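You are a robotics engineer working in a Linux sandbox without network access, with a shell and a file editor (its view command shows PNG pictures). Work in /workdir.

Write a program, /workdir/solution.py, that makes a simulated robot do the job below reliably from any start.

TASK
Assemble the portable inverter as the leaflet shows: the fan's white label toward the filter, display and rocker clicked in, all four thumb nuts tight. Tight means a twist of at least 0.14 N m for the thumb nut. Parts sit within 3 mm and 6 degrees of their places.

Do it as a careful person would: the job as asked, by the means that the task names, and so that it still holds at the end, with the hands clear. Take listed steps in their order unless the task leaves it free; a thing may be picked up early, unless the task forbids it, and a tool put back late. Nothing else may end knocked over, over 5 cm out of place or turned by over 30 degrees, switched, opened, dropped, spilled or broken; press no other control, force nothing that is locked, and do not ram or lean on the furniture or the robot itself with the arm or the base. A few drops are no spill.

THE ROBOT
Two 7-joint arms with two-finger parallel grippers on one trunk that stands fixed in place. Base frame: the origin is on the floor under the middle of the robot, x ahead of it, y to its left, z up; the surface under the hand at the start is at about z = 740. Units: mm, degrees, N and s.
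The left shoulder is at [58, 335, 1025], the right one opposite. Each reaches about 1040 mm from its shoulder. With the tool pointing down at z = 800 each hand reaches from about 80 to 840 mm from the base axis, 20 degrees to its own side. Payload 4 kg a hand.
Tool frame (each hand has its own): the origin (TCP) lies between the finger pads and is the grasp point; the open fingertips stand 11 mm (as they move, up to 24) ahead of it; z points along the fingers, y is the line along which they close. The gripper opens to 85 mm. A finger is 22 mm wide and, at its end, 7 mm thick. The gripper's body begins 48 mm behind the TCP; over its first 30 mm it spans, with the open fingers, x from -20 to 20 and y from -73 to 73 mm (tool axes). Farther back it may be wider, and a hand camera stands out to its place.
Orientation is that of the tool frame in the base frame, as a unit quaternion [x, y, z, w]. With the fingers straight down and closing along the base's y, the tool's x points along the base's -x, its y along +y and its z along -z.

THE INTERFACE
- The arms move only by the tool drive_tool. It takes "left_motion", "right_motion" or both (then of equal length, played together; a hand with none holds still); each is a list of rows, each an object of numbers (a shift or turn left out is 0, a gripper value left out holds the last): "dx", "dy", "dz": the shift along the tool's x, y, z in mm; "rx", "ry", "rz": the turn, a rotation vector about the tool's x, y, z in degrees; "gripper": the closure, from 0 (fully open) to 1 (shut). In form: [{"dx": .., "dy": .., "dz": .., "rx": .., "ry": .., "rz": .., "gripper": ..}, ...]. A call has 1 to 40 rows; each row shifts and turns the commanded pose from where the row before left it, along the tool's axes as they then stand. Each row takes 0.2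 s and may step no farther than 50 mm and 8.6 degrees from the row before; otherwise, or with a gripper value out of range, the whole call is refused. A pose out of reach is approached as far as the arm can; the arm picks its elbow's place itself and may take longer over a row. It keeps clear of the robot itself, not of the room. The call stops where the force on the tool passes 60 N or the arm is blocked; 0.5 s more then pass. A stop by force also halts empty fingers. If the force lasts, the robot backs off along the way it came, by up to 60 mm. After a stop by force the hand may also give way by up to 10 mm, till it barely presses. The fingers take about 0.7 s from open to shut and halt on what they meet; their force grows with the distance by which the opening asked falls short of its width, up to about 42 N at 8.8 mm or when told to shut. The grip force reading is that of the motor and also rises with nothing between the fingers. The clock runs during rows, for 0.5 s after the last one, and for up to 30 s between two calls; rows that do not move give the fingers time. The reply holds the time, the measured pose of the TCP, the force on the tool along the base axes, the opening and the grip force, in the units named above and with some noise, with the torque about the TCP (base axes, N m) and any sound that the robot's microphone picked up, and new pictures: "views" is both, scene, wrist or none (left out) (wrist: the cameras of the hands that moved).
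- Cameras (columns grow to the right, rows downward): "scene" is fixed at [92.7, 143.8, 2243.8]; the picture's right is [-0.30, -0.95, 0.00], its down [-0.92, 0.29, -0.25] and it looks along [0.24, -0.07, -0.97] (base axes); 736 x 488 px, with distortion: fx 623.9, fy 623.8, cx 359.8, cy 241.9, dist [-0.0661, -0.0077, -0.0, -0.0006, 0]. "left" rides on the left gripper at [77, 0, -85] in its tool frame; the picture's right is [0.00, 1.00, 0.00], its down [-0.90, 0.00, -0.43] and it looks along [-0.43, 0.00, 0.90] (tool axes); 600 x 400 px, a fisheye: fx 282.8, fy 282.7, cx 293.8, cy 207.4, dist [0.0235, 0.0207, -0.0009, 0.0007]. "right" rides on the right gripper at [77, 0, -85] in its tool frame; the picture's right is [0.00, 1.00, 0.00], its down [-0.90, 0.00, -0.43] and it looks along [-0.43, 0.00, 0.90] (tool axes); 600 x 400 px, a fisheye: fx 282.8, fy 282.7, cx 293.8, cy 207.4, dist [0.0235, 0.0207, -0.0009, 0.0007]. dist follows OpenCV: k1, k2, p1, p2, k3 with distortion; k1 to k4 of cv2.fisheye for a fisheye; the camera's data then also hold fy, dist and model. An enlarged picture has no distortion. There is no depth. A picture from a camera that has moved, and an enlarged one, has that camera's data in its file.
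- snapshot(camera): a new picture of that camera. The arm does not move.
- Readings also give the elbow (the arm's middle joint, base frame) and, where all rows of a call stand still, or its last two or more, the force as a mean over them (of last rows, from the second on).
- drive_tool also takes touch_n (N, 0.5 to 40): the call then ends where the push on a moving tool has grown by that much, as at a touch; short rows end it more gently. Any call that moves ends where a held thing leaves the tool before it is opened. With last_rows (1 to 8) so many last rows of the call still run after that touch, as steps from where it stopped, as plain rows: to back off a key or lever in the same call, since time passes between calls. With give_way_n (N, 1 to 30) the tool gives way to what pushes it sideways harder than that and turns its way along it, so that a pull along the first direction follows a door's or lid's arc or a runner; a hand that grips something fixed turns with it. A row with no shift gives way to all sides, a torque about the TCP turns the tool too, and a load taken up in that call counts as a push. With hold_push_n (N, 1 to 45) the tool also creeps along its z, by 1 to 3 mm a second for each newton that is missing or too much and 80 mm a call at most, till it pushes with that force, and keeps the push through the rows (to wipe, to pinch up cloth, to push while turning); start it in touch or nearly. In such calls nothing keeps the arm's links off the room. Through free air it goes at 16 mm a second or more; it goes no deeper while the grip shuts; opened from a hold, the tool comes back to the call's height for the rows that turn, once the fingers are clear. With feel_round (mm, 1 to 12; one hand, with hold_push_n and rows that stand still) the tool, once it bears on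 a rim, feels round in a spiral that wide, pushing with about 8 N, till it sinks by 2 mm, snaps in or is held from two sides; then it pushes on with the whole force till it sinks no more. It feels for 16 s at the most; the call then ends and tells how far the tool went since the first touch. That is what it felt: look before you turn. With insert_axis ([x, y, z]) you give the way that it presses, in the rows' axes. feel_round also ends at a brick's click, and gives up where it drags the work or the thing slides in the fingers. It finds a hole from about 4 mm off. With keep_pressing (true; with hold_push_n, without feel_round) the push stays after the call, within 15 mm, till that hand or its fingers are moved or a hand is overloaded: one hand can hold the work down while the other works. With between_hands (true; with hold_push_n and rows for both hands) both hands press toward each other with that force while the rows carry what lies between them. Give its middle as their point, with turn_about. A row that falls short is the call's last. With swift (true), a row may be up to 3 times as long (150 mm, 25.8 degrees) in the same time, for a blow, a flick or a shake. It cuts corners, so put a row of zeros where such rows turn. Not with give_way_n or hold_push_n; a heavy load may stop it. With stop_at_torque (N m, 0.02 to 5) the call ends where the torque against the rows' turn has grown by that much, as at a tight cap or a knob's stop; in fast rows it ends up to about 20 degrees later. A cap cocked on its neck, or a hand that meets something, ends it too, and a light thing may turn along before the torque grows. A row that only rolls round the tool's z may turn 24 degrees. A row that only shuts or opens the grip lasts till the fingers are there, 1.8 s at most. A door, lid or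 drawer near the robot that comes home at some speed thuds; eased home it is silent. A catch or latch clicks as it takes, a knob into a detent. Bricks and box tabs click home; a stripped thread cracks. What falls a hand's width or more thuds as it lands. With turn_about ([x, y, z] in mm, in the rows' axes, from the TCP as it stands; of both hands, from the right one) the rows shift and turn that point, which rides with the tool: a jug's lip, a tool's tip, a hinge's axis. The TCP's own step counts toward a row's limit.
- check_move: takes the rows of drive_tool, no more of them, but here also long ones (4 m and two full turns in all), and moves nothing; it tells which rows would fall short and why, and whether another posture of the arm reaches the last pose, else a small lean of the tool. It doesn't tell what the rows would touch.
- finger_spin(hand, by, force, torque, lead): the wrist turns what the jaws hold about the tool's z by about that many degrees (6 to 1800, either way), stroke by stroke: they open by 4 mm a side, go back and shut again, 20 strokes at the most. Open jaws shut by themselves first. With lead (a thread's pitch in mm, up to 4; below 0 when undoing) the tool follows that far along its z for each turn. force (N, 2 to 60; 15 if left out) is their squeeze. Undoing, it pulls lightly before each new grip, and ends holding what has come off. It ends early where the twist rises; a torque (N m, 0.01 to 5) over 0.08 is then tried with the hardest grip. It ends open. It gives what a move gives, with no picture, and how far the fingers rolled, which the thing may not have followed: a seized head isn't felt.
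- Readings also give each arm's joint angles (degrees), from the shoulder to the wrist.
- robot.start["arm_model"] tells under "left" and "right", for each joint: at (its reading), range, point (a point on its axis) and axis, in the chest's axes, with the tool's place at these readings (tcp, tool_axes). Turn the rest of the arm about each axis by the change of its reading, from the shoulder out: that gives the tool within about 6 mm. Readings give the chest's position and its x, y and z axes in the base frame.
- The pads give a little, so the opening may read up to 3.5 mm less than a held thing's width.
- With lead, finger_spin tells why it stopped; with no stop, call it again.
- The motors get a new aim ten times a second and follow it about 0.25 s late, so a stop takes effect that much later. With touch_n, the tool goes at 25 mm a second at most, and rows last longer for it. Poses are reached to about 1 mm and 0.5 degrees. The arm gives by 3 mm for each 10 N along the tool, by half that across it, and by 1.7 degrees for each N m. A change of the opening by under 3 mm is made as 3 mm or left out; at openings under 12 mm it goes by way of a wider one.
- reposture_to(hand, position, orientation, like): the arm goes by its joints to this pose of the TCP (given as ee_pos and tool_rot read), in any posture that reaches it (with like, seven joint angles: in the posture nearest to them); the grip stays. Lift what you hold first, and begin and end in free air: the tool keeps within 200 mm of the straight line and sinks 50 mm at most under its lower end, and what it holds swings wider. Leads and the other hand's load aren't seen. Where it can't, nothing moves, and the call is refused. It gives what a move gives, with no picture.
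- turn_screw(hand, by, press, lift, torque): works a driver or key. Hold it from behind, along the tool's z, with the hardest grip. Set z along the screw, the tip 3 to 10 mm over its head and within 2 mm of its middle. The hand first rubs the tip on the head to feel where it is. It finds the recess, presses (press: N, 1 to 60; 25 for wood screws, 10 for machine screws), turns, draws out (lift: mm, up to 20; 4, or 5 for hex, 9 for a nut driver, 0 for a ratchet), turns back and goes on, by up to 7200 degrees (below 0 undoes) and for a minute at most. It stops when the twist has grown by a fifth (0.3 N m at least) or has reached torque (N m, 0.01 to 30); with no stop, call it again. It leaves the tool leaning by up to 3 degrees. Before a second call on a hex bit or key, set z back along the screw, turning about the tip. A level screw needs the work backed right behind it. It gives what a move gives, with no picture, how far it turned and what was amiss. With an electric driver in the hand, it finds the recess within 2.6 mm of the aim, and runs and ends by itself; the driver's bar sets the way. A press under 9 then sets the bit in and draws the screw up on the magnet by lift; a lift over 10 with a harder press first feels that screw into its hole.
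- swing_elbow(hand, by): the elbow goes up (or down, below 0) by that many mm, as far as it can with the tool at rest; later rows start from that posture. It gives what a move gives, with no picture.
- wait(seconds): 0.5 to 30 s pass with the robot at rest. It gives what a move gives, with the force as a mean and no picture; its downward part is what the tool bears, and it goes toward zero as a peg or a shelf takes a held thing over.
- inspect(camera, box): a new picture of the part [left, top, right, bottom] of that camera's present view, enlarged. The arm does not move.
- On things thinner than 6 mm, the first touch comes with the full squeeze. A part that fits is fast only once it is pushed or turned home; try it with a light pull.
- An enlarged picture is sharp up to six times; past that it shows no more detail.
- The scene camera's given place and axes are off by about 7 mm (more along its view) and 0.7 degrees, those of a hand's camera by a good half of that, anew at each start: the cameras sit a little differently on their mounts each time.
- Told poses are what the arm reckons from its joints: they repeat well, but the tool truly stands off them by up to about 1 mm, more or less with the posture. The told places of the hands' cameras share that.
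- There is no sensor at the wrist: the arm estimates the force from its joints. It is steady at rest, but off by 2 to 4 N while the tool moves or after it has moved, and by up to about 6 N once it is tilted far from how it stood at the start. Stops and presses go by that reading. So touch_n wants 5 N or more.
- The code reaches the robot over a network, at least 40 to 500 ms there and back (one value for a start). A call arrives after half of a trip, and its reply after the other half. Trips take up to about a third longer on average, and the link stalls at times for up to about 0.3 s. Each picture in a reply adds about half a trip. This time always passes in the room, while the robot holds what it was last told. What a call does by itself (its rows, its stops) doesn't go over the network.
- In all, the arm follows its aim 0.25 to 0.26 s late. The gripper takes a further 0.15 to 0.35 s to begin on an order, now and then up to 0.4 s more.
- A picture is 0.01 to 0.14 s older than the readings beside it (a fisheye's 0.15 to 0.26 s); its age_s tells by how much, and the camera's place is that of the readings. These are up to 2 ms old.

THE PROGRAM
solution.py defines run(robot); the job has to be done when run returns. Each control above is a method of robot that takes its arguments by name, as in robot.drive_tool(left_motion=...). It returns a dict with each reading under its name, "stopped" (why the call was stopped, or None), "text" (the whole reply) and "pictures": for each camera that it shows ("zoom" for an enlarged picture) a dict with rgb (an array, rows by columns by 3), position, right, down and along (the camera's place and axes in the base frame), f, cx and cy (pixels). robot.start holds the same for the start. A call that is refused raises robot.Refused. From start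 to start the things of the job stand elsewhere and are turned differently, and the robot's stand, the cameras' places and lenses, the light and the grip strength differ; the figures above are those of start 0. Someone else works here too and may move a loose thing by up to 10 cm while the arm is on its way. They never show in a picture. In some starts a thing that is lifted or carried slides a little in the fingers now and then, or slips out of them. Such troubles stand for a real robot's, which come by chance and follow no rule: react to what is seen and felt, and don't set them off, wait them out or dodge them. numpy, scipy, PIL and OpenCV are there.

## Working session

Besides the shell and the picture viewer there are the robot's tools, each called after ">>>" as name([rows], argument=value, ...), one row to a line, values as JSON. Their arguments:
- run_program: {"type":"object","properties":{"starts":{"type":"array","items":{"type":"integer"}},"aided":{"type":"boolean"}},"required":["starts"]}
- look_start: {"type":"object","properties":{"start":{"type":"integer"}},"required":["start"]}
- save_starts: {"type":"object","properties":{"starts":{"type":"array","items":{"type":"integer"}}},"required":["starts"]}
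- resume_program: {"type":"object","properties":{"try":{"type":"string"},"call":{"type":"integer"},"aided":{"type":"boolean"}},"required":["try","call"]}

Start 0 reads:
time_s: 0.0
left_ee_pos: [491.2, 232.0, 1069.2]
left_tool_rot: [-0.001, 1.0, 0.0, 0.0]
left_contact_force: [0.0, 0.0, 0.0]
left_moment: [0.0, 0.0, 0.0]
left_opening: 85.1
left_grasp_force: 0.1
left_joint angles: [-18.4, 25.0, -48.8, 79.0, 18.6, 84.2, 150.4]
left_elbow: [221.9, 391.9, 1408.1]
right_ee_pos: [498.4, -216.7, 1027.1]
right_tool_rot: [0.0, 1.0, 0.0, 0.001]
right_contact_force: [0.0, 0.0, 0.0]
right_moment: [0.0, 0.0, 0.0]
right_opening: 85.1
right_grasp_force: 0.0
right_joint angles: [-22.2, 33.1, -62.3, 82.9, 29.3, 81.4, 139.5]
right_elbow: [265.0, -422.9, 1380.1]
chest position: [-0.1, 0.1, 1024.7]
chest axes: [[1.0, -0.0002, 0.0], [0.0002, 1.0, 0.0], [0.0, 0.0, 1.0]]
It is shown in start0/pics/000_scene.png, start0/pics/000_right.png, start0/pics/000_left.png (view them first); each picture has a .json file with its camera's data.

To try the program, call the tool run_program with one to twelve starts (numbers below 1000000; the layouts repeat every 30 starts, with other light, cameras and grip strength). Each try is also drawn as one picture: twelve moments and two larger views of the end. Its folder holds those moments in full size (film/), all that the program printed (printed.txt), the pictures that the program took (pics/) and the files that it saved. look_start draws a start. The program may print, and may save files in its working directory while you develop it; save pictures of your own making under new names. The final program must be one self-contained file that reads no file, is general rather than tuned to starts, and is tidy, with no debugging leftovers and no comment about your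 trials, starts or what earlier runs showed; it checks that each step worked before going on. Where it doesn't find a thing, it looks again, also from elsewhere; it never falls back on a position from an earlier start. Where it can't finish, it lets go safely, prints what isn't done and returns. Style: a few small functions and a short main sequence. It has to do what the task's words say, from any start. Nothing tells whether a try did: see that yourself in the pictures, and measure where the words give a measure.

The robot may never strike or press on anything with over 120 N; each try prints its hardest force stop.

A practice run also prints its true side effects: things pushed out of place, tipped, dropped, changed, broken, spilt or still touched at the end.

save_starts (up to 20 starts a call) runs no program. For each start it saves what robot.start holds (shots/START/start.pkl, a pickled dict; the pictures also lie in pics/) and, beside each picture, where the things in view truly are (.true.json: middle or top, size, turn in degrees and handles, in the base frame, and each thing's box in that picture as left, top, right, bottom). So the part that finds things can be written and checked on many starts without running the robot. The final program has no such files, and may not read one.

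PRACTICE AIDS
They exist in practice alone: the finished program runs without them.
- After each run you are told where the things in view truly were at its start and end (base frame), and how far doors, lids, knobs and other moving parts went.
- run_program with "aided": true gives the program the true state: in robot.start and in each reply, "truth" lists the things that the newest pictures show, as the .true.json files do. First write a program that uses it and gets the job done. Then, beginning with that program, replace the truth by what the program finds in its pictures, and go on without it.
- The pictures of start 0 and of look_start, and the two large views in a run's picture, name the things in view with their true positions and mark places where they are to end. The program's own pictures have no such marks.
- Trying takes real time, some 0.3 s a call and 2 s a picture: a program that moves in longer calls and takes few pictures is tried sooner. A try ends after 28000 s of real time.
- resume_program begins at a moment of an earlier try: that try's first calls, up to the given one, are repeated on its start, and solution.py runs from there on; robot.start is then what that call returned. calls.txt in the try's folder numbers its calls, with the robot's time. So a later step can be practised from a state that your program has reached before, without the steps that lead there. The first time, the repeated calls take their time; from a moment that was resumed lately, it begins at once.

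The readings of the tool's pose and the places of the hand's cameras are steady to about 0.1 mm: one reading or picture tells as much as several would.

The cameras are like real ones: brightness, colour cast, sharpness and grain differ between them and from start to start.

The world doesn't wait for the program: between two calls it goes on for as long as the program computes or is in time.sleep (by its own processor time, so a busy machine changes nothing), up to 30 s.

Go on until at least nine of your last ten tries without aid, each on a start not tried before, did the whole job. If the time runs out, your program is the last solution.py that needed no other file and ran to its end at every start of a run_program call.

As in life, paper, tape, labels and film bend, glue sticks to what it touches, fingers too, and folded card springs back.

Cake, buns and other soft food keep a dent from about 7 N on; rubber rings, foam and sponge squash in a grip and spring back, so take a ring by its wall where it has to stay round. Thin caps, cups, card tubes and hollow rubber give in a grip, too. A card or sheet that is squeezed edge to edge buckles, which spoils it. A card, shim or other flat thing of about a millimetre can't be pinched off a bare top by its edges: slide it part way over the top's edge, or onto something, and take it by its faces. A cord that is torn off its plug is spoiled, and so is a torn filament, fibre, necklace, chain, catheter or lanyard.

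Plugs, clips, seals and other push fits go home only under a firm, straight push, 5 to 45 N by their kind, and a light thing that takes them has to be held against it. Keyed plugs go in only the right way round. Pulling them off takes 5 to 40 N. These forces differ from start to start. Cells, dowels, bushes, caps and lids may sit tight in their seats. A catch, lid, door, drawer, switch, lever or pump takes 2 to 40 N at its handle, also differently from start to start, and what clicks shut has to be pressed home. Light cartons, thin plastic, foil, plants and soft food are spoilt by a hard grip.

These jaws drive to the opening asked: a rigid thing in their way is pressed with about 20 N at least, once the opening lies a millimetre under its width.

```bash
cd /workdir; ls -laR . | head -50; cat start0/pics/*.json; nproc; free -g
```

```text
.:
total 16
drwxr-xr-x  4 agent agent 4096 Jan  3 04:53 .
drwxr-xr-x 22 root  root  4096 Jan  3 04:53 ..
drwxr-xr-x  2 agent agent 4096 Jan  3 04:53 pics
drwxr-xr-x  3 agent agent 4096 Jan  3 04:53 start0

./pics:
total 8
drwxr-xr-x 2 agent agent 4096 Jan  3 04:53 .
drwxr-xr-x 4 agent agent 4096 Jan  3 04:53 ..

./start0:
total 12
drwxr-xr-x 3 agent agent 4096 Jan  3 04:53 .
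drwxr-xr-x 4 agent agent 4096 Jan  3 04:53 ..
drwxr-xr-x 2 agent agent 4096 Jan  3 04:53 pics

./start0/pics:
total 1176
drwxr-xr-x 2 agent agent   4096 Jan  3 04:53 .
drwxr-xr-x 3 agent agent   4096 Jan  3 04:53 ..
-rw-r--r-- 1 agent agent    269 Jan  1  1970 000_left.json
-rw-r--r-- 1 agent agent 314081 Jan  1  1970 000_left.png
-rw-r--r-- 1 agent agent    269 Jan  1  1970 000_right.json
-rw-r--r-- 1 agent agent 341847 Jan  1  1970 000_right.png
-rw-r--r-- 1 agent agent    271 Jan  1  1970 000_scene.json
-rw-r--r-- 1 agent agent 523317 Jan  1  1970 000_scene.png
{"position": [414.4, 231.8, 1153.9], "right": [-0.0016, 1.0, 0.0012], "down": [0.9027, 0.0009, 0.4302], "along": [0.4302, 0.0018, -0.9027], "f": 282.8, "cx": 293.8, "cy": 207.4, "fy": 282.7, "dist": [0.0235, 0.0207, -0.0009, 0.0007], "model": "fisheye", "age_s": 0.171}{"position": [420.3, -216.8, 1112.3], "right": [-0.0002, 1.0, 0.0012], "down": [0.9024, -0.0002, 0.431], "along": [0.431, 0.0012, -0.9024], "f": 282.8, "cx": 293.8, "cy": 207.4, "fy": 282.7, "dist": [0.0235, 0.0207, -0.0009, 0.0007], "model": "fisheye", "age_s": 0.201}{"position": [92.7, 143.8, 2243.8], "right": [-0.2973, -0.9548, 0.0], "down": [-0.9246, 0.2879, -0.2493], "along": [0.238, -0.0741, -0.9684], "f": 623.9, "cx": 359.8, "cy": 241.9, "fy": 623.8, "dist": [-0.0661, -0.0077, -0.0, -0.0006, 0], "model": "radial", "age_s": 0.1}2
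               total        used        free      shared  buff/cache   available
Mem:               3           0           3           0           0           3
Swap:              0           0           0
```

View /workdir/start0/pics/000_scene.png

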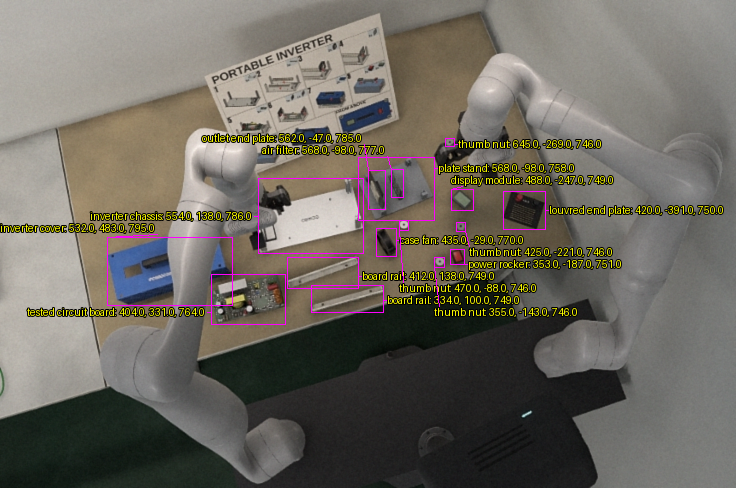

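View /workdir/start0/pics/000_right.png

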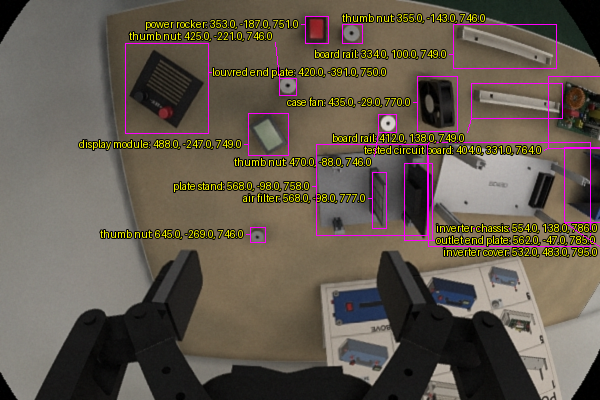

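View /workdir/start0/pics/000_left.png

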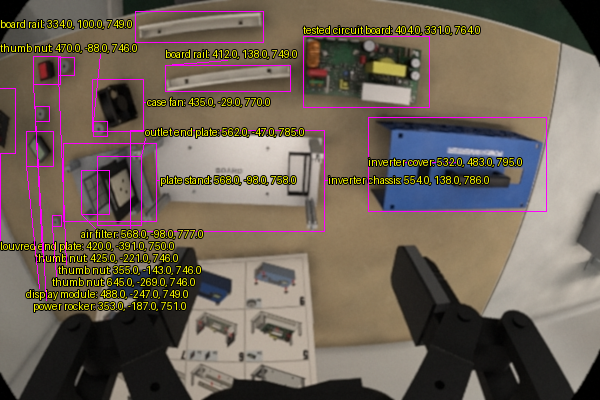

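>>> save_starts(starts=[0,1,2,3,4,5,6,7,8,9,10,11,12,13,14,15,16,17,18,19])

```text
shots/0: start.pkl, pics/000_scene.true.json, pics/000_right.true.json, pics/000_left.true.json
shots/1: start.pkl, pics/000_scene.true.json, pics/000_right.true.json, pics/000_left.true.json
shots/2: start.pkl, pics/000_scene.true.json, pics/000_right.true.json, pics/000_left.true.json
shots/3: start.pkl, pics/000_scene.true.json, pics/000_right.true.json, pics/000_left.true.json
shots/4: start.pkl, pics/000_scene.true.json, pics/000_right.true.json, pics/000_left.true.json
shots/5: start.pkl, pics/000_scene.true.json, pics/000_right.true.json, pics/000_left.true.json
shots/6: start.pkl, pics/000_scene.true.json, pics/000_right.true.json, pics/000_left.true.json
shots/7: start.pkl, pics/000_scene.true.json, pics/000_right.true.json, pics/000_left.true.json
shots/8: start.pkl, pics/000_scene.true.json, pics/000_right.true.json, pics/000_left.true.json
shots/9: start.pkl, pics/000_scene.true.json, pics/000_right.true.json, pics/000_left.true.json
shots/10: start.pkl, pics/000_scene.true.json, pics/000_right.true.json, pics/000_left.true.json
shots/11: start.pkl, pics/000_scene.true.json, pics/000_right.true.json, pics/000_left.true.json
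shots/12: start.pkl, pics/000_scene.true.json, pics/000_right.true.json, pics/000_left.true.json
shots/13: start.pkl, pics/000_scene.true.json, pics/000_right.true.json, pics/000_left.true.json
shots/14: start.pkl, pics/000_scene.true.json, pics/000_right.true.json, pics/000_left.true.json
shots/15: start.pkl, pics/000_scene.true.json, pics/000_right.true.json, pics/000_left.true.json
shots/16: start.pkl, pics/000_scene.true.json, pics/000_right.true.json, pics/000_left.true.json
shots/17: start.pkl, pics/000_scene.true.json, pics/000_right.true.json, pics/000_left.true.json
shots/18: start.pkl, pics/000_scene.true.json, pics/000_right.true.json, pics/000_left.true.json
shots/19: start.pkl, pics/000_scene.true.json, pics/000_right.true.json, pics/000_left.true.json
```

```bash
cd /workdir; ls -R shots/0; cat shots/0/pics/000_scene.true.json; python3 -c "
import pickle
s=pickle.load(open('shots/0/start.pkl','rb'))
for k,v in s.items():
    if k!='pictures': print(k,v)
print({k:[kk for kk in v] for k,v in s['pictures'].items()})
"; python3 -V; pip list 2>/dev/null; which gcc g++ cc clang
```

```text
shots/0:
pics
start.pkl

shots/0/pics:
000_left.json
000_left.png
000_left.true.json
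000_right.json
000_right.png
000_right.true.json
000_scene.json
000_scene.png
000_scene.true.json
{"time_s": 0.0, "things": [{"name": "inverter chassis", "centre": [554.0, 138.0, 786.0], "size": [262.0, 112.0, 92.0], "yaw": 87.0, "tilt": 0, "foot_top_z": [740.0, 832.0], "box": [258, 178, 363, 253]}, {"name": "board rail", "centre": [412.0, 138.0, 749.0], "size": [176.0, 16.0, 18.0], "yaw": -87.0, "tilt": 0, "foot_top_z": [740.0, 758.0], "box": [287, 257, 358, 288]}, {"name": "board rail", "centre": [334.0, 100.0, 749.0], "size": [176.0, 16.0, 18.0], "yaw": 89.0, "tilt": 0, "foot_top_z": [740.0, 758.0], "box": [311, 285, 383, 312]}, {"name": "tested circuit board", "centre": [404.0, 331.0, 764.0], "size": [82.0, 168.0, 48.0], "yaw": -2.0, "tilt": 0, "foot_top_z": [740.0, 788.0], "box": [211, 274, 285, 324]}, {"name": "case fan", "centre": [435.0, -29.0, 770.0], "size": [60.0, 60.0, 20.0], "yaw": -77.0, "tilt": 90, "foot_top_z": [740.0, 800.0], "box": [376, 228, 396, 256]}, {"name": "air filter", "centre": [568.0, -98.0, 777.0], "size": [4.0, 60.0, 60.0], "yaw": -84.0, "tilt": 0, "foot_top_z": [747.0, 807.0], "box": [391, 169, 403, 197]}, {"name": "louvred end plate", "centre": [420.0, -391.0, 750.0], "size": [20.0, 89.0, 76.0], "yaw": -37.0, "tilt": 90, "foot_top_z": [740.0, 760.0], "box": [503, 191, 545, 229]}, {"name": "outlet end plate", "centre": [562.0, -47.0, 785.0], "size": [16.0, 89.0, 76.0], "yaw": -84.0, "tilt": 1, "foot_top_z": [747.0, 823.0], "box": [368, 170, 385, 209]}, {"name": "inverter cover", "centre": [532.0, 483.0, 795.0], "size": [262.0, 112.0, 110.0], "yaw": -89.0, "tilt": 0, "foot_top_z": [740.0, 849.0], "box": [107, 237, 232, 305]}, {"name": "thumb nut", "centre": [470.0, -88.0, 746.0], "size": [22.0, 22.0, 13.0], "yaw": 20.0, "tilt": 0, "foot_top_z":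 [740.0, 753.0], "box": [399, 220, 408, 230]}, {"name": "thumb nut", "centre": [425.0, -221.0, 746.0], "size": [22.0, 22.0, 13.0], "yaw": -69.0, "tilt": 0, "foot_top_z": [740.0, 753.0], "box": [456, 222, 465, 231]}, {"name": "thumb nut", "centre": [355.0, -143.0, 746.0], "size": [22.0, 22.0, 13.0], "yaw": 72.0, "tilt": 0, "foot_top_z": [740.0, 753.0], "box": [434, 257, 444, 267]}, {"name": "thumb nut", "centre": [645.0, -269.0, 746.0], "size": [22.0, 22.0, 13.0], "yaw": 38.0, "tilt": 0, "foot_top_z": [740.0, 753.0], "box": [445, 138, 454, 146]}, {"name": "display module", "centre": [488.0, -247.0, 749.0], "size": [46.0, 32.0, 19.0], "yaw": 30.0, "tilt": 0, "foot_top_z": [740.0, 759.0], "box": [451, 189, 473, 210]}, {"name": "power rocker", "centre": [353.0, -187.0, 751.0], "size": [25.0, 32.0, 22.0], "yaw": -89.0, "tilt": 0, "foot_top_z": [740.0, 761.0], "box": [450, 249, 464, 264]}, {"name": "plate stand", "centre": [568.0, -98.0, 758.0], "size": [160.0, 112.0, 37.0], "yaw": -84.0, "tilt": 0, "foot_top_z": [740.0, 777.0], "box": [358, 157, 434, 220]}]}stopped None
text time_s: 0.0
left_ee_pos: [491.2, 232.0, 1069.2]
left_tool_rot: [-0.001, 1.0, 0.0, 0.0]
left_contact_force: [0.0, 0.0, 0.0]
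left_moment: [0.0, 0.0, 0.0]
left_opening: 85.1
left_grasp_force: 0.1
left_joint angles: [-18.4, 25.0, -48.8, 79.0, 18.6, 84.2, 150.4]
left_elbow: [221.9, 391.9, 1408.1]
right_ee_pos: [498.4, -216.7, 1027.1]
right_tool_rot: [0.0, 1.0, 0.0, 0.001]
right_contact_force: [0.0, 0.0, 0.0]
right_moment: [0.0, 0.0, 0.0]
right_opening: 85.1
right_grasp_force: 0.0
right_joint angles: [-22.2, 33.1, -62.3, 82.9, 29.3, 81.4, 139.5]
right_elbow: [265.0, -422.9, 1380.1]
chest position: [-0.1, 0.1, 1024.7]
chest axes: [[1.0, -0.0002, 0.0], [0.0002, 1.0, 0.0], [0.0, 0.0, 1.0]]
time_s 0.0
left_ee_pos [491.2, 232.0, 1069.2]
left_tool_rot [-0.001, 1.0, 0.0, 0.0]
left_contact_force [0.0, 0.0, 0.0]
left_moment [0.0, 0.0, 0.0]
left_opening 85.1
left_grasp_force 0.1
left_joint angles [-18.4, 25.0, -48.8, 79.0, 18.6, 84.2, 150.4]
left_elbow [221.9, 391.9, 1408.1]
right_ee_pos [498.4, -216.7, 1027.1]
right_tool_rot [0.0, 1.0, 0.0, 0.001]
right_contact_force [0.0, 0.0, 0.0]
right_moment [0.0, 0.0, 0.0]
right_opening 85.1
right_grasp_force 0.0
right_joint angles [-22.2, 33.1, -62.3, 82.9, 29.3, 81.4, 139.5]
right_elbow [265.0, -422.9, 1380.1]
chest position [-0.1, 0.1, 1024.7]
chest axes [[1.0, -0.0002, 0.0], [0.0002, 1.0, 0.0], [0.0, 0.0, 1.0]]
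arm_model {'left': {'at': [-18.42, 24.97, -48.8, 79.05, 18.64, 84.2, 150.4], 'range': [[-175.0, 175.0], [-126.0, 126.0], [-175.0, 175.0], [2.0, 145.0], [-175.0, 175.0], [-117.0, 117.0], [-175.0, 175.0]], 'point': [[60.0, 330.0, -128.4], [58.3, 335.1, 0.0], [140.5, 369.2, 190.7], [222.0, 391.9, 383.5], [399.6, 284.3, 364.5], [491.3, 232.3, 353.8], [491.2, 232.1, 186.4]], 'axis': [[0.0, 0.0, -1.0], [-0.3159, 0.9488, 0.0], [0.4005, 0.1334, 0.9066], [0.439, 0.8405, -0.3176], [0.8657, -0.4903, -0.1007], [0.4928, 0.8701, 0.0004], [0.0005, 0.0002, -1.0]], 'slides': [False, False, False, False, False, False, False], 'tcp': [491.3, 232.2, 44.3], 'tool_axes': [[-1.0, -0.0013, -0.0005], [-0.0013, 1.0, 0.0002], [0.0005, 0.0002, -1.0]]}, 'right': {'at': [-22.22, 33.15, -62.34, 82.92, 29.35, 81.39, 139.48], 'range': [[-175.0, 175.0], [-126.0, 126.0], [-175.0, 175.0], [2.0, 145.0], [-175.0, 175.0], [-117.0, 117.0], [-175.0, 175.0]], 'point': [[60.0, -330.0, -128.4], [58.0, -335.0, 0.0], [162.0, -384.4, 176.1], [265.3, -423.4, 355.4], [418.7, -285.0, 327.5], [498.3, -216.8, 311.7], [498.3, -216.6, 144.3]], 'axis': [[0.0, 0.0, 1.0], [0.3782, 0.9257, 0.0], [-0.5062, 0.2068, -0.8373], [-0.5109, 0.7102, 0.4843], [-0.7519, -0.6423, 0.1487], [-0.6496, 0.7603, -0.0004], [-0.0009, -0.0003, 1.0]], 'slides': [False, False, False, False, False, False, False], 'tcp': [498.4, -216.6, 2.2], 'tool_axes': [[-1.0, 0.0002, -0.0009], [0.0002, 1.0, 0.0003], [0.0009, 0.0003, -1.0]]}}
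{'scene': ['position', 'right', 'down', 'along', 'f', 'cx', 'cy', 'fy', 'dist', 'model', 'age_s', 'rgb'], 'right': ['position', 'right', 'down', 'along', 'f', 'cx', 'cy', 'fy', 'dist', 'model', 'age_s', 'rgb'], 'left': ['position', 'right', 'down', 'along', 'f', 'cx', 'cy', 'fy', 'dist', 'model', 'age_s', 'rgb']}
Python 3.13.15which: no gcc in (/usr/local/sbin:/usr/local/bin:/usr/sbin:/usr/bin:/sbin:/bin)
which: no g++ in (/usr/local/sbin:/usr/local/bin:/usr/sbin:/usr/bin:/sbin:/bin)
which: no cc in (/usr/local/sbin:/usr/local/bin:/usr/sbin:/usr/bin:/sbin:/bin)
which: no clang in (/usr/local/sbin:/usr/local/bin:/usr/sbin:/usr/bin:/sbin:/bin)
```

>>> save_starts(starts=[20,21,22,23,24,25,26,27,28,29,30,31,32,33,34,35,36,37,38,39])

```text
shots/20: start.pkl, pics/000_scene.true.json, pics/000_right.true.json, pics/000_left.true.json
shots/21: start.pkl, pics/000_scene.true.json, pics/000_right.true.json, pics/000_left.true.json
shots/22: start.pkl, pics/000_scene.true.json, pics/000_right.true.json, pics/000_left.true.json
shots/23: start.pkl, pics/000_scene.true.json, pics/000_right.true.json, pics/000_left.true.json
shots/24: start.pkl, pics/000_scene.true.json, pics/000_right.true.json, pics/000_left.true.json
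shots/25: start.pkl, pics/000_scene.true.json, pics/000_right.true.json, pics/000_left.true.json
shots/26: start.pkl, pics/000_scene.true.json, pics/000_right.true.json, pics/000_left.true.json
shots/27: start.pkl, pics/000_scene.true.json, pics/000_right.true.json, pics/000_left.true.json
shots/28: start.pkl, pics/000_scene.true.json, pics/000_right.true.json, pics/000_left.true.json
shots/29: start.pkl, pics/000_scene.true.json, pics/000_right.true.json, pics/000_left.true.json
shots/30: start.pkl, pics/000_scene.true.json, pics/000_right.true.json, pics/000_left.true.json
shots/31: start.pkl, pics/000_scene.true.json, pics/000_right.true.json, pics/000_left.true.json
shots/32: start.pkl, pics/000_scene.true.json, pics/000_right.true.json, pics/000_left.true.json
shots/33: start.pkl, pics/000_scene.true.json, pics/000_right.true.json, pics/000_left.true.json
shots/34: start.pkl, pics/000_scene.true.json, pics/000_right.true.json, pics/000_left.true.json
shots/35: start.pkl, pics/000_scene.true.json, pics/000_right.true.json, pics/000_left.true.json
shots/36: start.pkl, pics/000_scene.true.json, pics/000_right.true.json, pics/000_left.true.json
shots/37: start.pkl, pics/000_scene.true.json, pics/000_right.true.json, pics/000_left.true.json
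shots/38: start.pkl, pics/000_scene.true.json, pics/000_right.true.json, pics/000_left.true.json
shots/39: start.pkl, pics/000_scene.true.json, pics/000_right.true.json, pics/000_left.true.json
```

```bash
cd /workdir; python3 -c "
import cv2,numpy as np, scipy
print(cv2.__version__, np.__version__, scipy.__version__)
for b in range(0,18,6):
    ims=[cv2.imread(f'shots/{i}/pics/000_scene.png') for i in range(b,b+6)]
    cv2.imwrite(f'/tmp/m{b}.png',np.vstack([np.hstack(ims[i:i+2]) for i in (0,2,4)]))
"; python3 -c "help('modules')" 2>/dev/null | tr -s ' \n' ' ' | head -c 4000
```

```text
4.12.0 2.3.5 1.16.1
 Please wait a moment while I gather a list of all available modules... OpenGL _stat fcntl readline PIL _statistics filecmp reprlib __future__ _string fileinput resource __hello__ _strptime fnmatch rlcompleter __phello__ _struct fractions robot_link _abc _suggestions fsspec runpy _aix_support _symtable ftplib sched _android_support _sysconfig functools scipy _apple_support _sysconfigdata__linux_x86_64-linux-gnu gc secrets _ast _testbuffer genericpath select _asyncio _testcapi getopt selectors _bisect _testclinic getpass shelve _blake2 _testclinic_limited gettext shlex _bz2 _testexternalinspection glfw shutil _codecs _testimportmultiple glob signal _codecs_cn _testinternalcapi graphlib site _codecs_hk _testlimitedcapi grp smtplib _codecs_iso2022 _testmultiphase gzip socket _codecs_jp _testsinglephase hashlib socketserver _codecs_kr _thread heapq sqlite3 _codecs_tw _threading_local hmac sre_compile _collections _tokenize html sre_constants _collections_abc _tracemalloc http sre_parse _colorize _typing idlelib ssl _compat_pickle _uuid imaplib stat _compression _warnings importlib statistics _contextvars _weakref importlib_resources string _csv _weakrefset inspect stringprep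 _ctypes _xxtestfuzz io struct _ctypes_test _zoneinfo ipaddress subprocess _curses abc itertools symtable _curses_panel absl json sys _datetime antigravity keyword sysconfig _dbm argparse linecache syslog _decimal array locale tabnanny _elementtree ast logging tarfile _functools asyncio lzma tempfile _gdbm atexit mailbox termios _hashlib base64 marshal test _heapq bdb math textwrap _imp binascii mimetypes this _interpchannels bisect mmap threading _interpqueues builtins modulefinder time _interpreters bz2 mujoco timeit _io cProfile multiprocessing tkinter _ios_support calendar netrc token _json cmath ntpath tokenize _locale cmd nturl2path tomllib _lsprof code numbers trace _lzma codecs numpy traceback _markupbase codeop opcode tracemalloc _md5 collections operator tty _multibytecodec colorsys optparse turtle _multiprocessing compileall os turtledemo _opcode concurrent pathlib types _opcode_metadata configparser pdb typing _operator contextlib pickle typing_extensions _osx_support contextvars pickletools unicodedata _pickle copy pkgutil unittest _posixshmem copyreg platform urllib _posixsubprocess csv plistlib uuid _py_abc ctypes poplib venv _pydatetime curses posix warnings _pydecimal cv2 posixpath wave _pyio dataclasses pprint weakref _pylong datetime profile webbrowser _pyrepl dbm pstats wsgiref _queue decimal pty xml _random difflib pwd xmlrpc _sha1 dis py_compile xxlimited _sha2 doctest pyclbr xxlimited_35 _sha3 email pydoc xxsubtype _signal encodings pydoc_data zipapp _sitebuiltins ensurepip pyexpat zipfile _socket enum queue zipimport _sqlite3 errno quopri zipp _sre etils random zlib _ssl faulthandler re zoneinfo Enter any module name to get more help. Or, type "modules spam" to search for modules whose name or summary contain the string "spam". 
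```

View /tmp/m0.png

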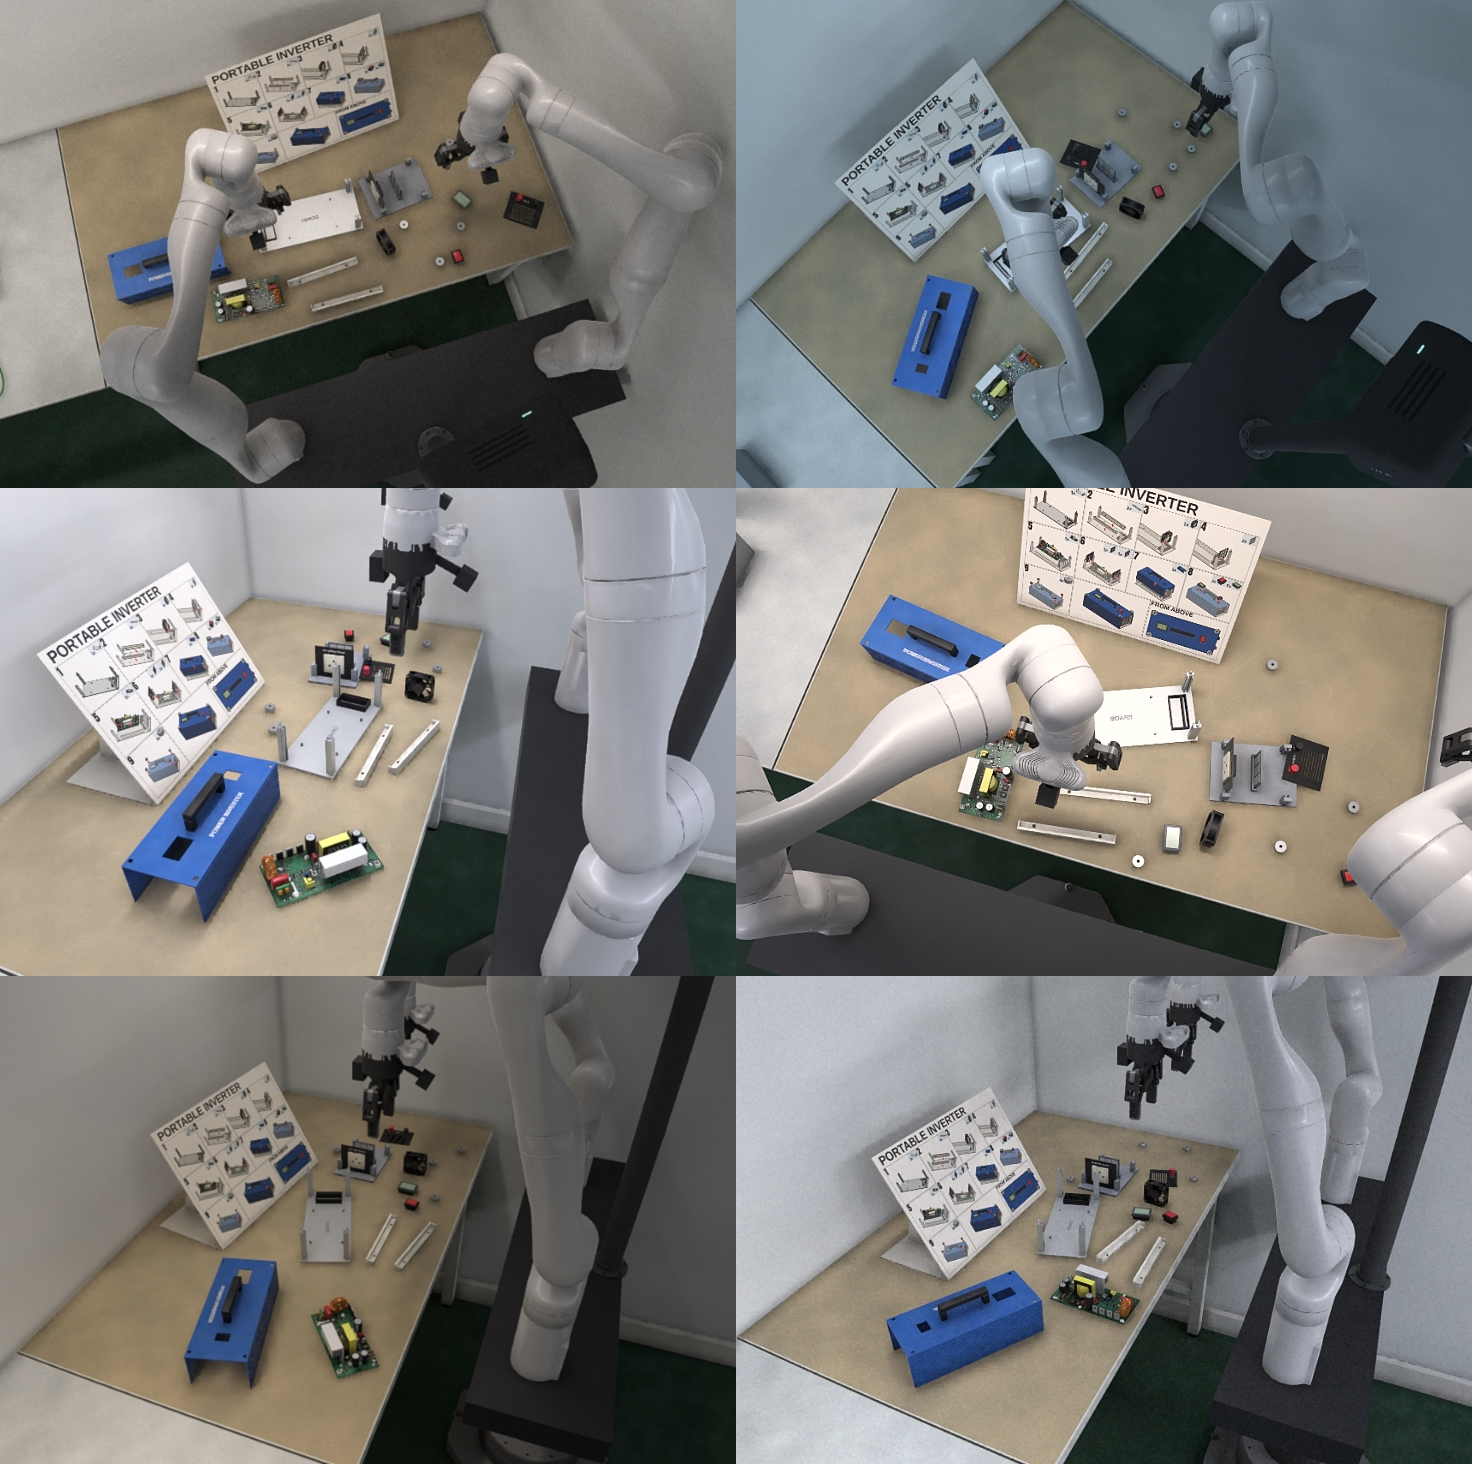

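```bash
cd /workdir; cat > /tmp/tab.py <<'E'
import json,glob,pickle,collections
D=collections.defaultdict(list)
for i in range(40):
    T={}
    for f in glob.glob(f'shots/{i}/pics/*.true.json'):
        for t in json.load(open(f))['things']:
            T[(t['name'],tuple(t.get('centre',t.get('top',[]))))]=t
    for (n,c),t in T.items(): D[n].append((i,t))
for n,l in D.items():
    print(n)
    if n in('thumb nut','board rail','display module','power rocker'):
        import numpy as np
        c=np.array([t['centre'] for i,t in l]); print(len(l),c.min(0),c.max(0),set(t['tilt'] for i,t in l),set(tuple(t['size']) for i,t in l))
        if n!='thumb nut':print([int(t['yaw']) for i,t in l])
        continue
    print(set(tuple(t['size']) for i,t in l), set(k for i,t in l for k in t))
    print('; '.join(f"{i}:{[int(x) for x in t['centre']]} {int(t['yaw'])} {t['tilt']}".replace(', ',',') for i,t in l if i<32))
for i in range(0,40,4):
    s=pickle.load(open(f'shots/{i}/start.pkl','rb'))
    p=s['pictures']
    print(i,s['left_ee_pos'],s['right_ee_pos'],s['chest position'],p['scene']['position'],p['scene']['f'],p['left']['f'],p['left']['cx'],p['left']['dist'],p['left']['rgb'].shape)
E
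python3 /tmp/tab.py
```

```text
inverter chassis
{(262.0, 112.0, 92.0)} {'foot_top_z', 'size', 'tilt', 'box', 'yaw', 'centre', 'name'}
0:[554,138,786] 87 0; 1:[645,-20,786] 83 0; 2:[523,-58,786] -95 0; 3:[529,-59,786] -69 0; 4:[582,87,786] -70 0; 5:[627,85,786] -73 0; 6:[514,46,786] -95 0; 7:[570,121,786] -105 0; 8:[617,84,786] 123 0; 9:[624,49,786] 89 0; 10:[573,-15,786] -100 0; 11:[594,95,786] -108 0; 12:[630,20,786] -83 0; 13:[632,148,786] -93 0; 14:[565,143,786] -87 0; 15:[491,76,786] -88 0; 16:[526,98,786] 92 0; 17:[502,98,786] 86 0; 18:[583,89,786] 74 0; 19:[628,-53,786] -97 0; 20:[569,146,786] -95 0; 21:[658,13,786] -119 0; 22:[694,166,786] -75 0; 23:[682,87,786] -91 0; 24:[517,99,786] -91 0; 25:[521,-20,786] -84 0; 26:[653,146,786] -99 0; 27:[573,35,786] 84 0; 28:[479,77,786] -92 0; 29:[560,100,786] -80 0; 30:[554,138,786] 87 0; 31:[645,-20,786] 83 0
board rail
80 [288. -79. 749.] [784. 201. 749.] {0} {(176.0, 16.0, 18.0)}
[-87, 89, -86, -88, 88, 75, -81, 97, -90, -101, -101, -89, 83, 80, 88, 74, -91, -65, 87, 84, -96, 98, -91, -72, -90, 107, -91, 96, 99, -79, 98, 102, -95, 78, -57, 105, 80, -91, -93, 84, -87, 95, -100, 101, -101, -83, -121, 91, -93, 93, 106, -88, 84, -150, 93, -93, -87, 102, -85, 92, -87, 89, -86, -88, 88, 75, -81, 97, -90, -101, -101, -89, 83, 80, 88, 74, -91, -65, 87, 84]
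tested circuit board
{(82.0, 168.0, 48.0)} {'foot_top_z', 'size', 'tilt', 'box', 'yaw', 'centre', 'name'}
0:[404,331,764] -2 0; 1:[468,280,764] -1 0; 2:[427,268,764] 133 0; 3:[359,150,764] 92 0; 4:[417,404,764] 41 0; 5:[457,311,764] -93 0; 6:[372,300,764] -3 0; 7:[388,383,764] 159 0; 8:[478,415,764] 146 0; 9:[504,354,764] -11 0; 10:[429,273,764] -160 0; 11:[461,369,764] 166 0; 12:[461,307,764] -11 0; 13:[509,439,764] -177 0; 14:[396,412,764] -178 0; 15:[376,450,764] 84 0; 16:[442,445,764] 2 0; 17:[385,440,764] 10 0; 18:[406,470,764] -4 0; 19:[532,290,764] -63 0; 20:[552,351,764] -86 0; 21:[518,333,764] -168 0; 22:[518,401,764] -171 0; 23:[482,369,764] -27 0; 24:[421,385,764] 12 0; 25:[426,323,764] -176 0; 26:[513,429,764] -33 0; 27:[385,256,764] 169 0; 28:[358,366,764] 178 0; 29:[399,413,764] -26 0; 30:[404,331,764] -2 0; 31:[468,280,764] -1 0
case fan
{(60.0, 60.0, 20.0)} {'foot_top_z', 'size', 'tilt', 'box', 'yaw', 'centre', 'name'}
0:[435,-29,770] -77 90; 1:[520,-237,770] -75 90; 2:[391,-234,770] -98 90; 3:[364,-260,770] -94 90; 4:[452,-207,770] -87 90; 5:[474,-95,770] -96 90; 6:[447,-169,770] -56 90; 7:[405,-102,770] -91 90; 8:[404,27,770] -71 90; 9:[518,-157,770] -85 90; 10:[477,-216,770] -73 90; 11:[469,-101,770] -107 90; 12:[466,-184,770] -69 90; 13:[535,-93,770] -58 90; 14:[385,-69,770] -103 90; 15:[370,-107,770] -116 90; 16:[468,-162,770] -100 90; 17:[426,-72,770] -83 90; 18:[385,-90,770] -84 90; 19:[449,-240,770] -83 90; 20:[459,-88,770] -95 90; 21:[486,-118,770] -79 90; 22:[517,-112,770] -100 90; 23:[551,-79,770] -83 90; 24:[416,-176,770] -112 90; 25:[485,-195,770] -92 90; 26:[610,-47,770] -90 90; 27:[421,-127,770] -87 90; 28:[320,-123,770] -113 90; 29:[385,-58,770] -97 90; 30:[435,-29,770] -77 90; 31:[520,-237,770] -75 90
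air filter
{(4.0, 60.0, 60.0)} {'foot_top_z', 'size', 'tilt', 'box', 'yaw', 'centre', 'name'}
0:[568,-98,777] -84 0; 1:[637,-277,777] -94 0; 2:[593,-305,777] -86 0; 3:[489,-314,777] -79 0; 4:[595,-203,777] -91 0; 5:[633,-158,777] -90 0; 6:[600,-205,777] -99 0; 7:[561,-140,777] -102 0; 8:[633,-158,777] -90 0; 9:[698,-214,777] -96 0; 10:[588,-251,777] -91 0; 11:[610,-158,777] -95 0; 12:[705,-268,777] -109 0; 13:[687,-155,777] -66 0; 14:[575,-129,777] -75 0; 15:[525,-237,777] -90 0; 16:[593,-197,777] -85 0; 17:[553,-164,777] -82 0; 18:[558,-164,777] -93 0; 19:[683,-308,777] -90 0; 20:[607,-163,777] -109 0; 21:[705,-231,777] -92 0; 22:[694,-125,777] -90 0; 23:[670,-160,777] -95 0; 24:[583,-208,777] -90 0; 25:[608,-267,777] -80 0; 26:[661,-197,777] -111 0; 27:[570,-220,777] -70 0; 28:[558,-173,777] -97 0; 29:[603,-216,777] -84 0; 30:[568,-98,777] -84 0; 31:[637,-277,777] -94 0
louvred end plate
{(20.0, 89.0, 76.0)} {'foot_top_z', 'size', 'tilt', 'box', 'yaw', 'centre', 'name'}
0:[420,-391,750] -37 90; 1:[722,-271,755] -4 88; 2:[506,-312,754] -176 84; 3:[536,-405,755] -79 84; 4:[554,-369,750] -85 90; 5:[500,-224,750] -161 90; 6:[423,-333,744] -131 72; 7:[568,-246,755] -102 96; 8:[580,-319,750] 60 90; 9:[528,-329,750] 120 90; 10:[495,-398,750] 175 90; 11:[618,-267,755] -95 95; 12:[683,-447,750] 33 90; 13:[729,-248,755] -66 91; 14:[347,-213,750] 144 90; 15:[528,-333,755] -90 83; 16:[335,-41,750] 28 90; 17:[412,-184,744] -159 72; 18:[409,-284,750] -121 90; 19:[575,-539,750] 25 90; 20:[498,-185,754] 148 96; 21:[772,-281,769] -130 80; 22:[534,-376,750] -148 90; 23:[479,-344,750] 133 90; 24:[642,-42,750] -22 90; 25:[664,-446,750] -124 90; 26:[618,-281,747] -90 79; 27:[682,-268,754] -32 97; 28:[348,-223,750] 90 90; 29:[588,-394,750] -107 90; 30:[420,-391,750] -37 90; 31:[722,-271,755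] -4 88
outlet end plate
{(16.0, 89.0, 76.0)} {'foot_top_z', 'size', 'tilt', 'box', 'yaw', 'centre', 'name'}
0:[562,-47,785] -84 1; 1:[640,-225,785] -94 1; 2:[590,-253,785] -86 1; 3:[479,-264,785] -79 1; 4:[596,-152,785] -91 1; 5:[633,-107,785] -90 1; 6:[607,-154,785] -99 1; 7:[571,-90,785] -102 1; 8:[633,-107,785] -90 1; 9:[703,-162,785] -96 1; 10:[589,-200,785] -91 1; 11:[614,-107,785] -95 1; 12:[722,-219,785] -109 1; 13:[666,-108,785] -66 1; 14:[562,-79,785] -75 1; 15:[525,-186,785] -90 1; 16:[589,-146,785] -85 1; 17:[546,-113,785] -82 1; 18:[560,-112,785] -93 1; 19:[683,-257,785] -90 1; 20:[624,-114,785] -109 1; 21:[707,-179,785] -92 1; 22:[694,-74,785] -90 1; 23:[675,-109,785] -95 1; 24:[583,-157,785] -90 1; 25:[599,-216,785] -80 1; 26:[679,-149,785] -111 1; 27:[552,-172,785] -70 1; 28:[564,-122,785] -97 1; 29:[598,-165,785] -84 1; 30:[562,-47,785] -84 1; 31:[640,-225,785] -94 1
inverter cover
{(262.0, 112.0, 110.0)} {'foot_top_z', 'size', 'tilt', 'box', 'yaw', 'centre', 'name'}
0:[532,483,795] -89 0; 1:[657,312,795] 117 0; 2:[601,277,795] -89 0; 3:[546,313,795] -99 0; 4:[618,458,795] 105 0; 5:[625,515,795] 59 0; 6:[642,392,795] -14 0; 7:[562,439,795] 89 0; 8:[658,457,795] -81 0; 9:[725,383,795] 18 0; 10:[590,308,795] -92 0; 11:[714,463,795] 173 0; 12:[806,409,795] 126 0; 13:[723,470,795] 34 0; 14:[648,507,795] -44 0; 15:[550,394,795] -87 0; 16:[646,494,795] -176 0; 17:[529,456,795] -99 0; 18:[565,437,795] -88 0; 19:[708,286,795] -94 0; 20:[555,483,795] 179 0; 21:[658,313,795] -93 0; 22:[739,495,795] -96 0; 23:[643,409,795] -93 0; 24:[589,412,795] 103 0; 25:[724,384,795] -162 0; 26:[694,440,795] -83 0; 27:[621,449,795] -51 0; 28:[523,373,795] -77 0; 29:[677,443,795] 47 0; 30:[532,483,795] -89 0; 31:[657,312,795] 117 0
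thumb nut
160 [ 277. -509.  746.] [843. 130. 746.] {0} {(22.0, 22.0, 13.0)}
display module
40 [ 326. -546.  749.] [668.  54. 749.] {0} {(46.0, 32.0, 19.0)}
[30, -8, -109, 10, -4, -167, 100, -88, -36, 42, 130, -83, 50, 95, -176, 72, -88, -14, -154, 145, -175, 110, 170, 146, 97, -167, -125, 108, 41, 169, 30, -8, -109, 10, -4, -167, 100, -88, -36, 42]
power rocker
40 [ 341. -519.  751.] [788. 163. 751.] {0} {(25.0, 32.0, 22.0)}
[-89, -120, -159, -155, 82, 68, -158, -7, 4, 43, -21, 135, -97, 64, -156, -113, 9, 2, 83, -168, 177, 69, 131, 147, -43, -175, 1, -177, -22, 55, -89, -120, -159, -155, 82, 68, -158, -8, 4, 43]
plate stand
{(160.0, 112.0, 37.0)} {'foot_top_z', 'size', 'tilt', 'box', 'yaw', 'centre', 'name'}
0:[568,-98,758] -84 0; 1:[637,-277,758] -94 0; 2:[593,-305,758] -86 0; 3:[489,-314,758] -79 0; 4:[595,-203,758] -91 0; 5:[633,-158,758] -90 0; 6:[600,-205,758] -99 0; 7:[561,-140,758] -102 0; 8:[633,-158,758] -90 0; 9:[698,-214,758] -96 0; 10:[588,-251,758] -91 0; 11:[610,-158,758] -95 0; 12:[705,-268,758] -109 0; 13:[687,-155,758] -66 0; 14:[575,-129,758] -75 0; 15:[525,-237,758] -90 0; 16:[593,-197,758] -85 0; 17:[553,-164,758] -82 0; 18:[558,-164,758] -93 0; 19:[683,-308,758] -90 0; 20:[607,-163,758] -109 0; 21:[705,-231,758] -92 0; 22:[694,-125,758] -90 0; 23:[670,-160,758] -95 0; 24:[583,-208,758] -90 0; 25:[608,-267,758] -80 0; 26:[661,-197,758] -111 0; 27:[570,-220,758] -70 0; 28:[558,-173,758] -97 0; 29:[603,-216,758] -84 0; 30:[568,-98,758] -84 0; 31:[637,-277,758] -94 0
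0 [491.2, 232.0, 1069.2] [498.4, -216.7, 1027.1] [-0.1, 0.1, 1024.7] [  92.7  143.8 2243.8] 623.9 282.8 293.8 [ 0.0235  0.0207 -0.0009  0.0007] (400, 600, 3)
4 [435.2, 148.9, 1083.9] [509.6, -191.2, 1030.7] [-0.2, -0.1, 1024.9] [ 106.7 1155.3 1667.4] 623.9 282.8 293.8 [ 0.0235  0.0207 -0.0009  0.0007] (400, 600, 3)
8 [492.7, 229.4, 1040.4] [435.3, -149.0, 1093.3] [-0.2, -0.0, 1024.8] [ 450.7  876.5 1502.9] 490.9 282.8 293.8 [ 0.0235  0.0207 -0.0009  0.0007] (400, 600, 3)
12 [520.7, 155.0, 989.9] [474.5, -265.6, 1044.6] [0.1, -0.0, 1025.0] [ 278.3  -23.2 1906. ] 556.2 282.8 293.8 [ 0.0235  0.0207 -0.0009  0.0007] (400, 600, 3)
16 [473.4, 267.5, 1085.2] [497.4, -218.9, 1049.7] [-0.1, -0.0, 1024.8] [7.670e+01 4.000e-01 1.794e+03] 511.7 282.8 293.8 [ 0.0235  0.0207 -0.0009  0.0007] (400, 600, 3)
20 [490.7, 233.5, 1042.7] [417.7, -193.7, 1072.0] [0.2, 0.0, 1024.9] [ 311.5  -31.4 1910.2] 614.7 282.8 293.8 [ 0.0235  0.0207 -0.0009  0.0007] (400, 600, 3)
24 [519.1, 159.5, 1013.8] [492.0, -231.2, 1031.4] [0.0, 0.2, 1024.9] [ -45.4 -358.5 1646.2] 615.5 282.8 293.8 [ 0.0235  0.0207 -0.0009  0.0007] (400, 600, 3)
28 [439.7, 135.0, 1044.9] [502.8, -205.5, 999.3] [0.0, 0.0, 1024.8] [ 168.8  -37.5 1813. ] 519.3 282.8 293.8 [ 0.0235  0.0207 -0.0009  0.0007] (400, 600, 3)
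32 [531.2, 114.6, 1022.2] [455.5, -296.3, 1077.3] [-0.2, -0.0, 1025.0] [ 267.9  734.  1463.1] 530.8 282.8 293.8 [ 0.0235  0.0207 -0.0009  0.0007] (400, 600, 3)
36 [447.9, 105.9, 1093.2] [464.7, -282.0, 1028.7] [-0.2, 0.0, 1024.8] [ 259.4  673.3 1564.8] 486.8 282.8 293.8 [ 0.0235  0.0207 -0.0009  0.0007] (400, 600, 3)
```

```bash
cd /workdir; mkdir -p dev; cat > dev/base.py <<'E'
import numpy as np, cv2, pickle, time, json
from scipy.spatial.transform import Rotation as Rot

def pose_of(r, hand):
    T = np.eye(4); T[:3,:3] = Rot.from_quat(r[hand+'_tool_rot']).as_matrix(); T[:3,3] = r[hand+'_ee_pos']; return T
def mk(p, R):
    T = np.eye(4); T[:3,:3] = R; T[:3,3] = p; return T
def Rz(a): return Rot.from_euler('z', a, degrees=True).as_matrix()
def Ry(a): return Rot.from_euler('y', a, degrees=True).as_matrix()
def Rx(a): return Rot.from_euler('x', a, degrees=True).as_matrix()
DOWN = np.diag([-1., 1, -1])
def rows_between(A, B, step=40., turn=8.):
    d = B[:3,3]-A[:3,3]; rv = Rot.from_matrix(A[:3,:3].T@B[:3,:3]).as_rotvec()
    n = max(1, int(np.ceil(max(np.linalg.norm(d)/step, np.degrees(np.linalg.norm(rv))/turn))))
    rows=[]; R=A[:3,:3]
    for i in range(n):
        s = R.T@d/n; w=np.degrees(rv)/n
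        rows.append(dict(zip(('dx','dy','dz','rx','ry','rz'), map(float,(*s,*w)))))
        R = R@Rot.from_rotvec(rv/n).as_matrix()
    return rows
class Bot:
    def __init__(s, robot):
        s.robot=robot; s.r=robot.start
    def pose(s, h): return pose_of(s.r, h)
    def drive(s, h, rows, **k):
        for i in range(0,len(rows),40):
            s.r = s.robot.drive_tool(**{h+'_motion':rows[i:i+40]}, **k)
            if s.r['stopped']: print('STOPPED', s.r['stopped']); break
        return s.r
    def move(s, h, T, step=40., turn=8., grip=None, **k):
        rows = rows_between(s.pose(h), T, step, turn)
        if grip is not None: rows[0]['gripper']=grip
        return s.drive(h, rows, **k)
CAM = np.array([77.,0,-85]); CAMDIR=np.array([-0.43,0,0.9028])
def look_pose(target, dist, yaw=0, pitch=0):
    R = Rz(yaw)@DOWN@Ry(pitch)
    return mk(np.array(target)-R@(CAM+CAMDIR*dist), R)
def things(r, name): return [t for t in r['truth'] if t['name']==name] if isinstance(r['truth'],list) else [t for t in r['truth']['things'] if t['name']==name]
E
cat > dev/e1.py <<'E'
def run(robot):
    import os
    print(os.getcwd(), os.listdir('.'))
    b=Bot(robot)
    print(robot.start['truth'])
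    r=robot.inspect(camera='scene', box=[270,0,550,186])
    print({k:v for k,v in r['pictures']['zoom'].items() if k!='rgb'}, r['pictures']['zoom']['rgb'].shape)
    print(r['text'])
    T=look_pose([740,30,860],330,0,-25)
    print(T)
    r=b.move('left',T,views='both')
    print(r['text'])
    print(r.keys())
    r=robot.inspect(camera='left', box=[100,50,500,350])
    print({k:v for k,v in r['pictures']['zoom'].items() if k!='rgb'}, r['pictures']['zoom']['rgb'].shape)
    for x in (130,230,330):
        for y in (70,160,250):
            r=robot.inspect(camera='left', box=[x,y,x+140,y+100])
    print({k:v for k,v in r['pictures']['zoom'].items() if k!='rgb'}, r['pictures']['zoom']['rgb'].shape)
E
cat dev/base.py dev/e1.py > solution.py
```

```text
(no output)
```

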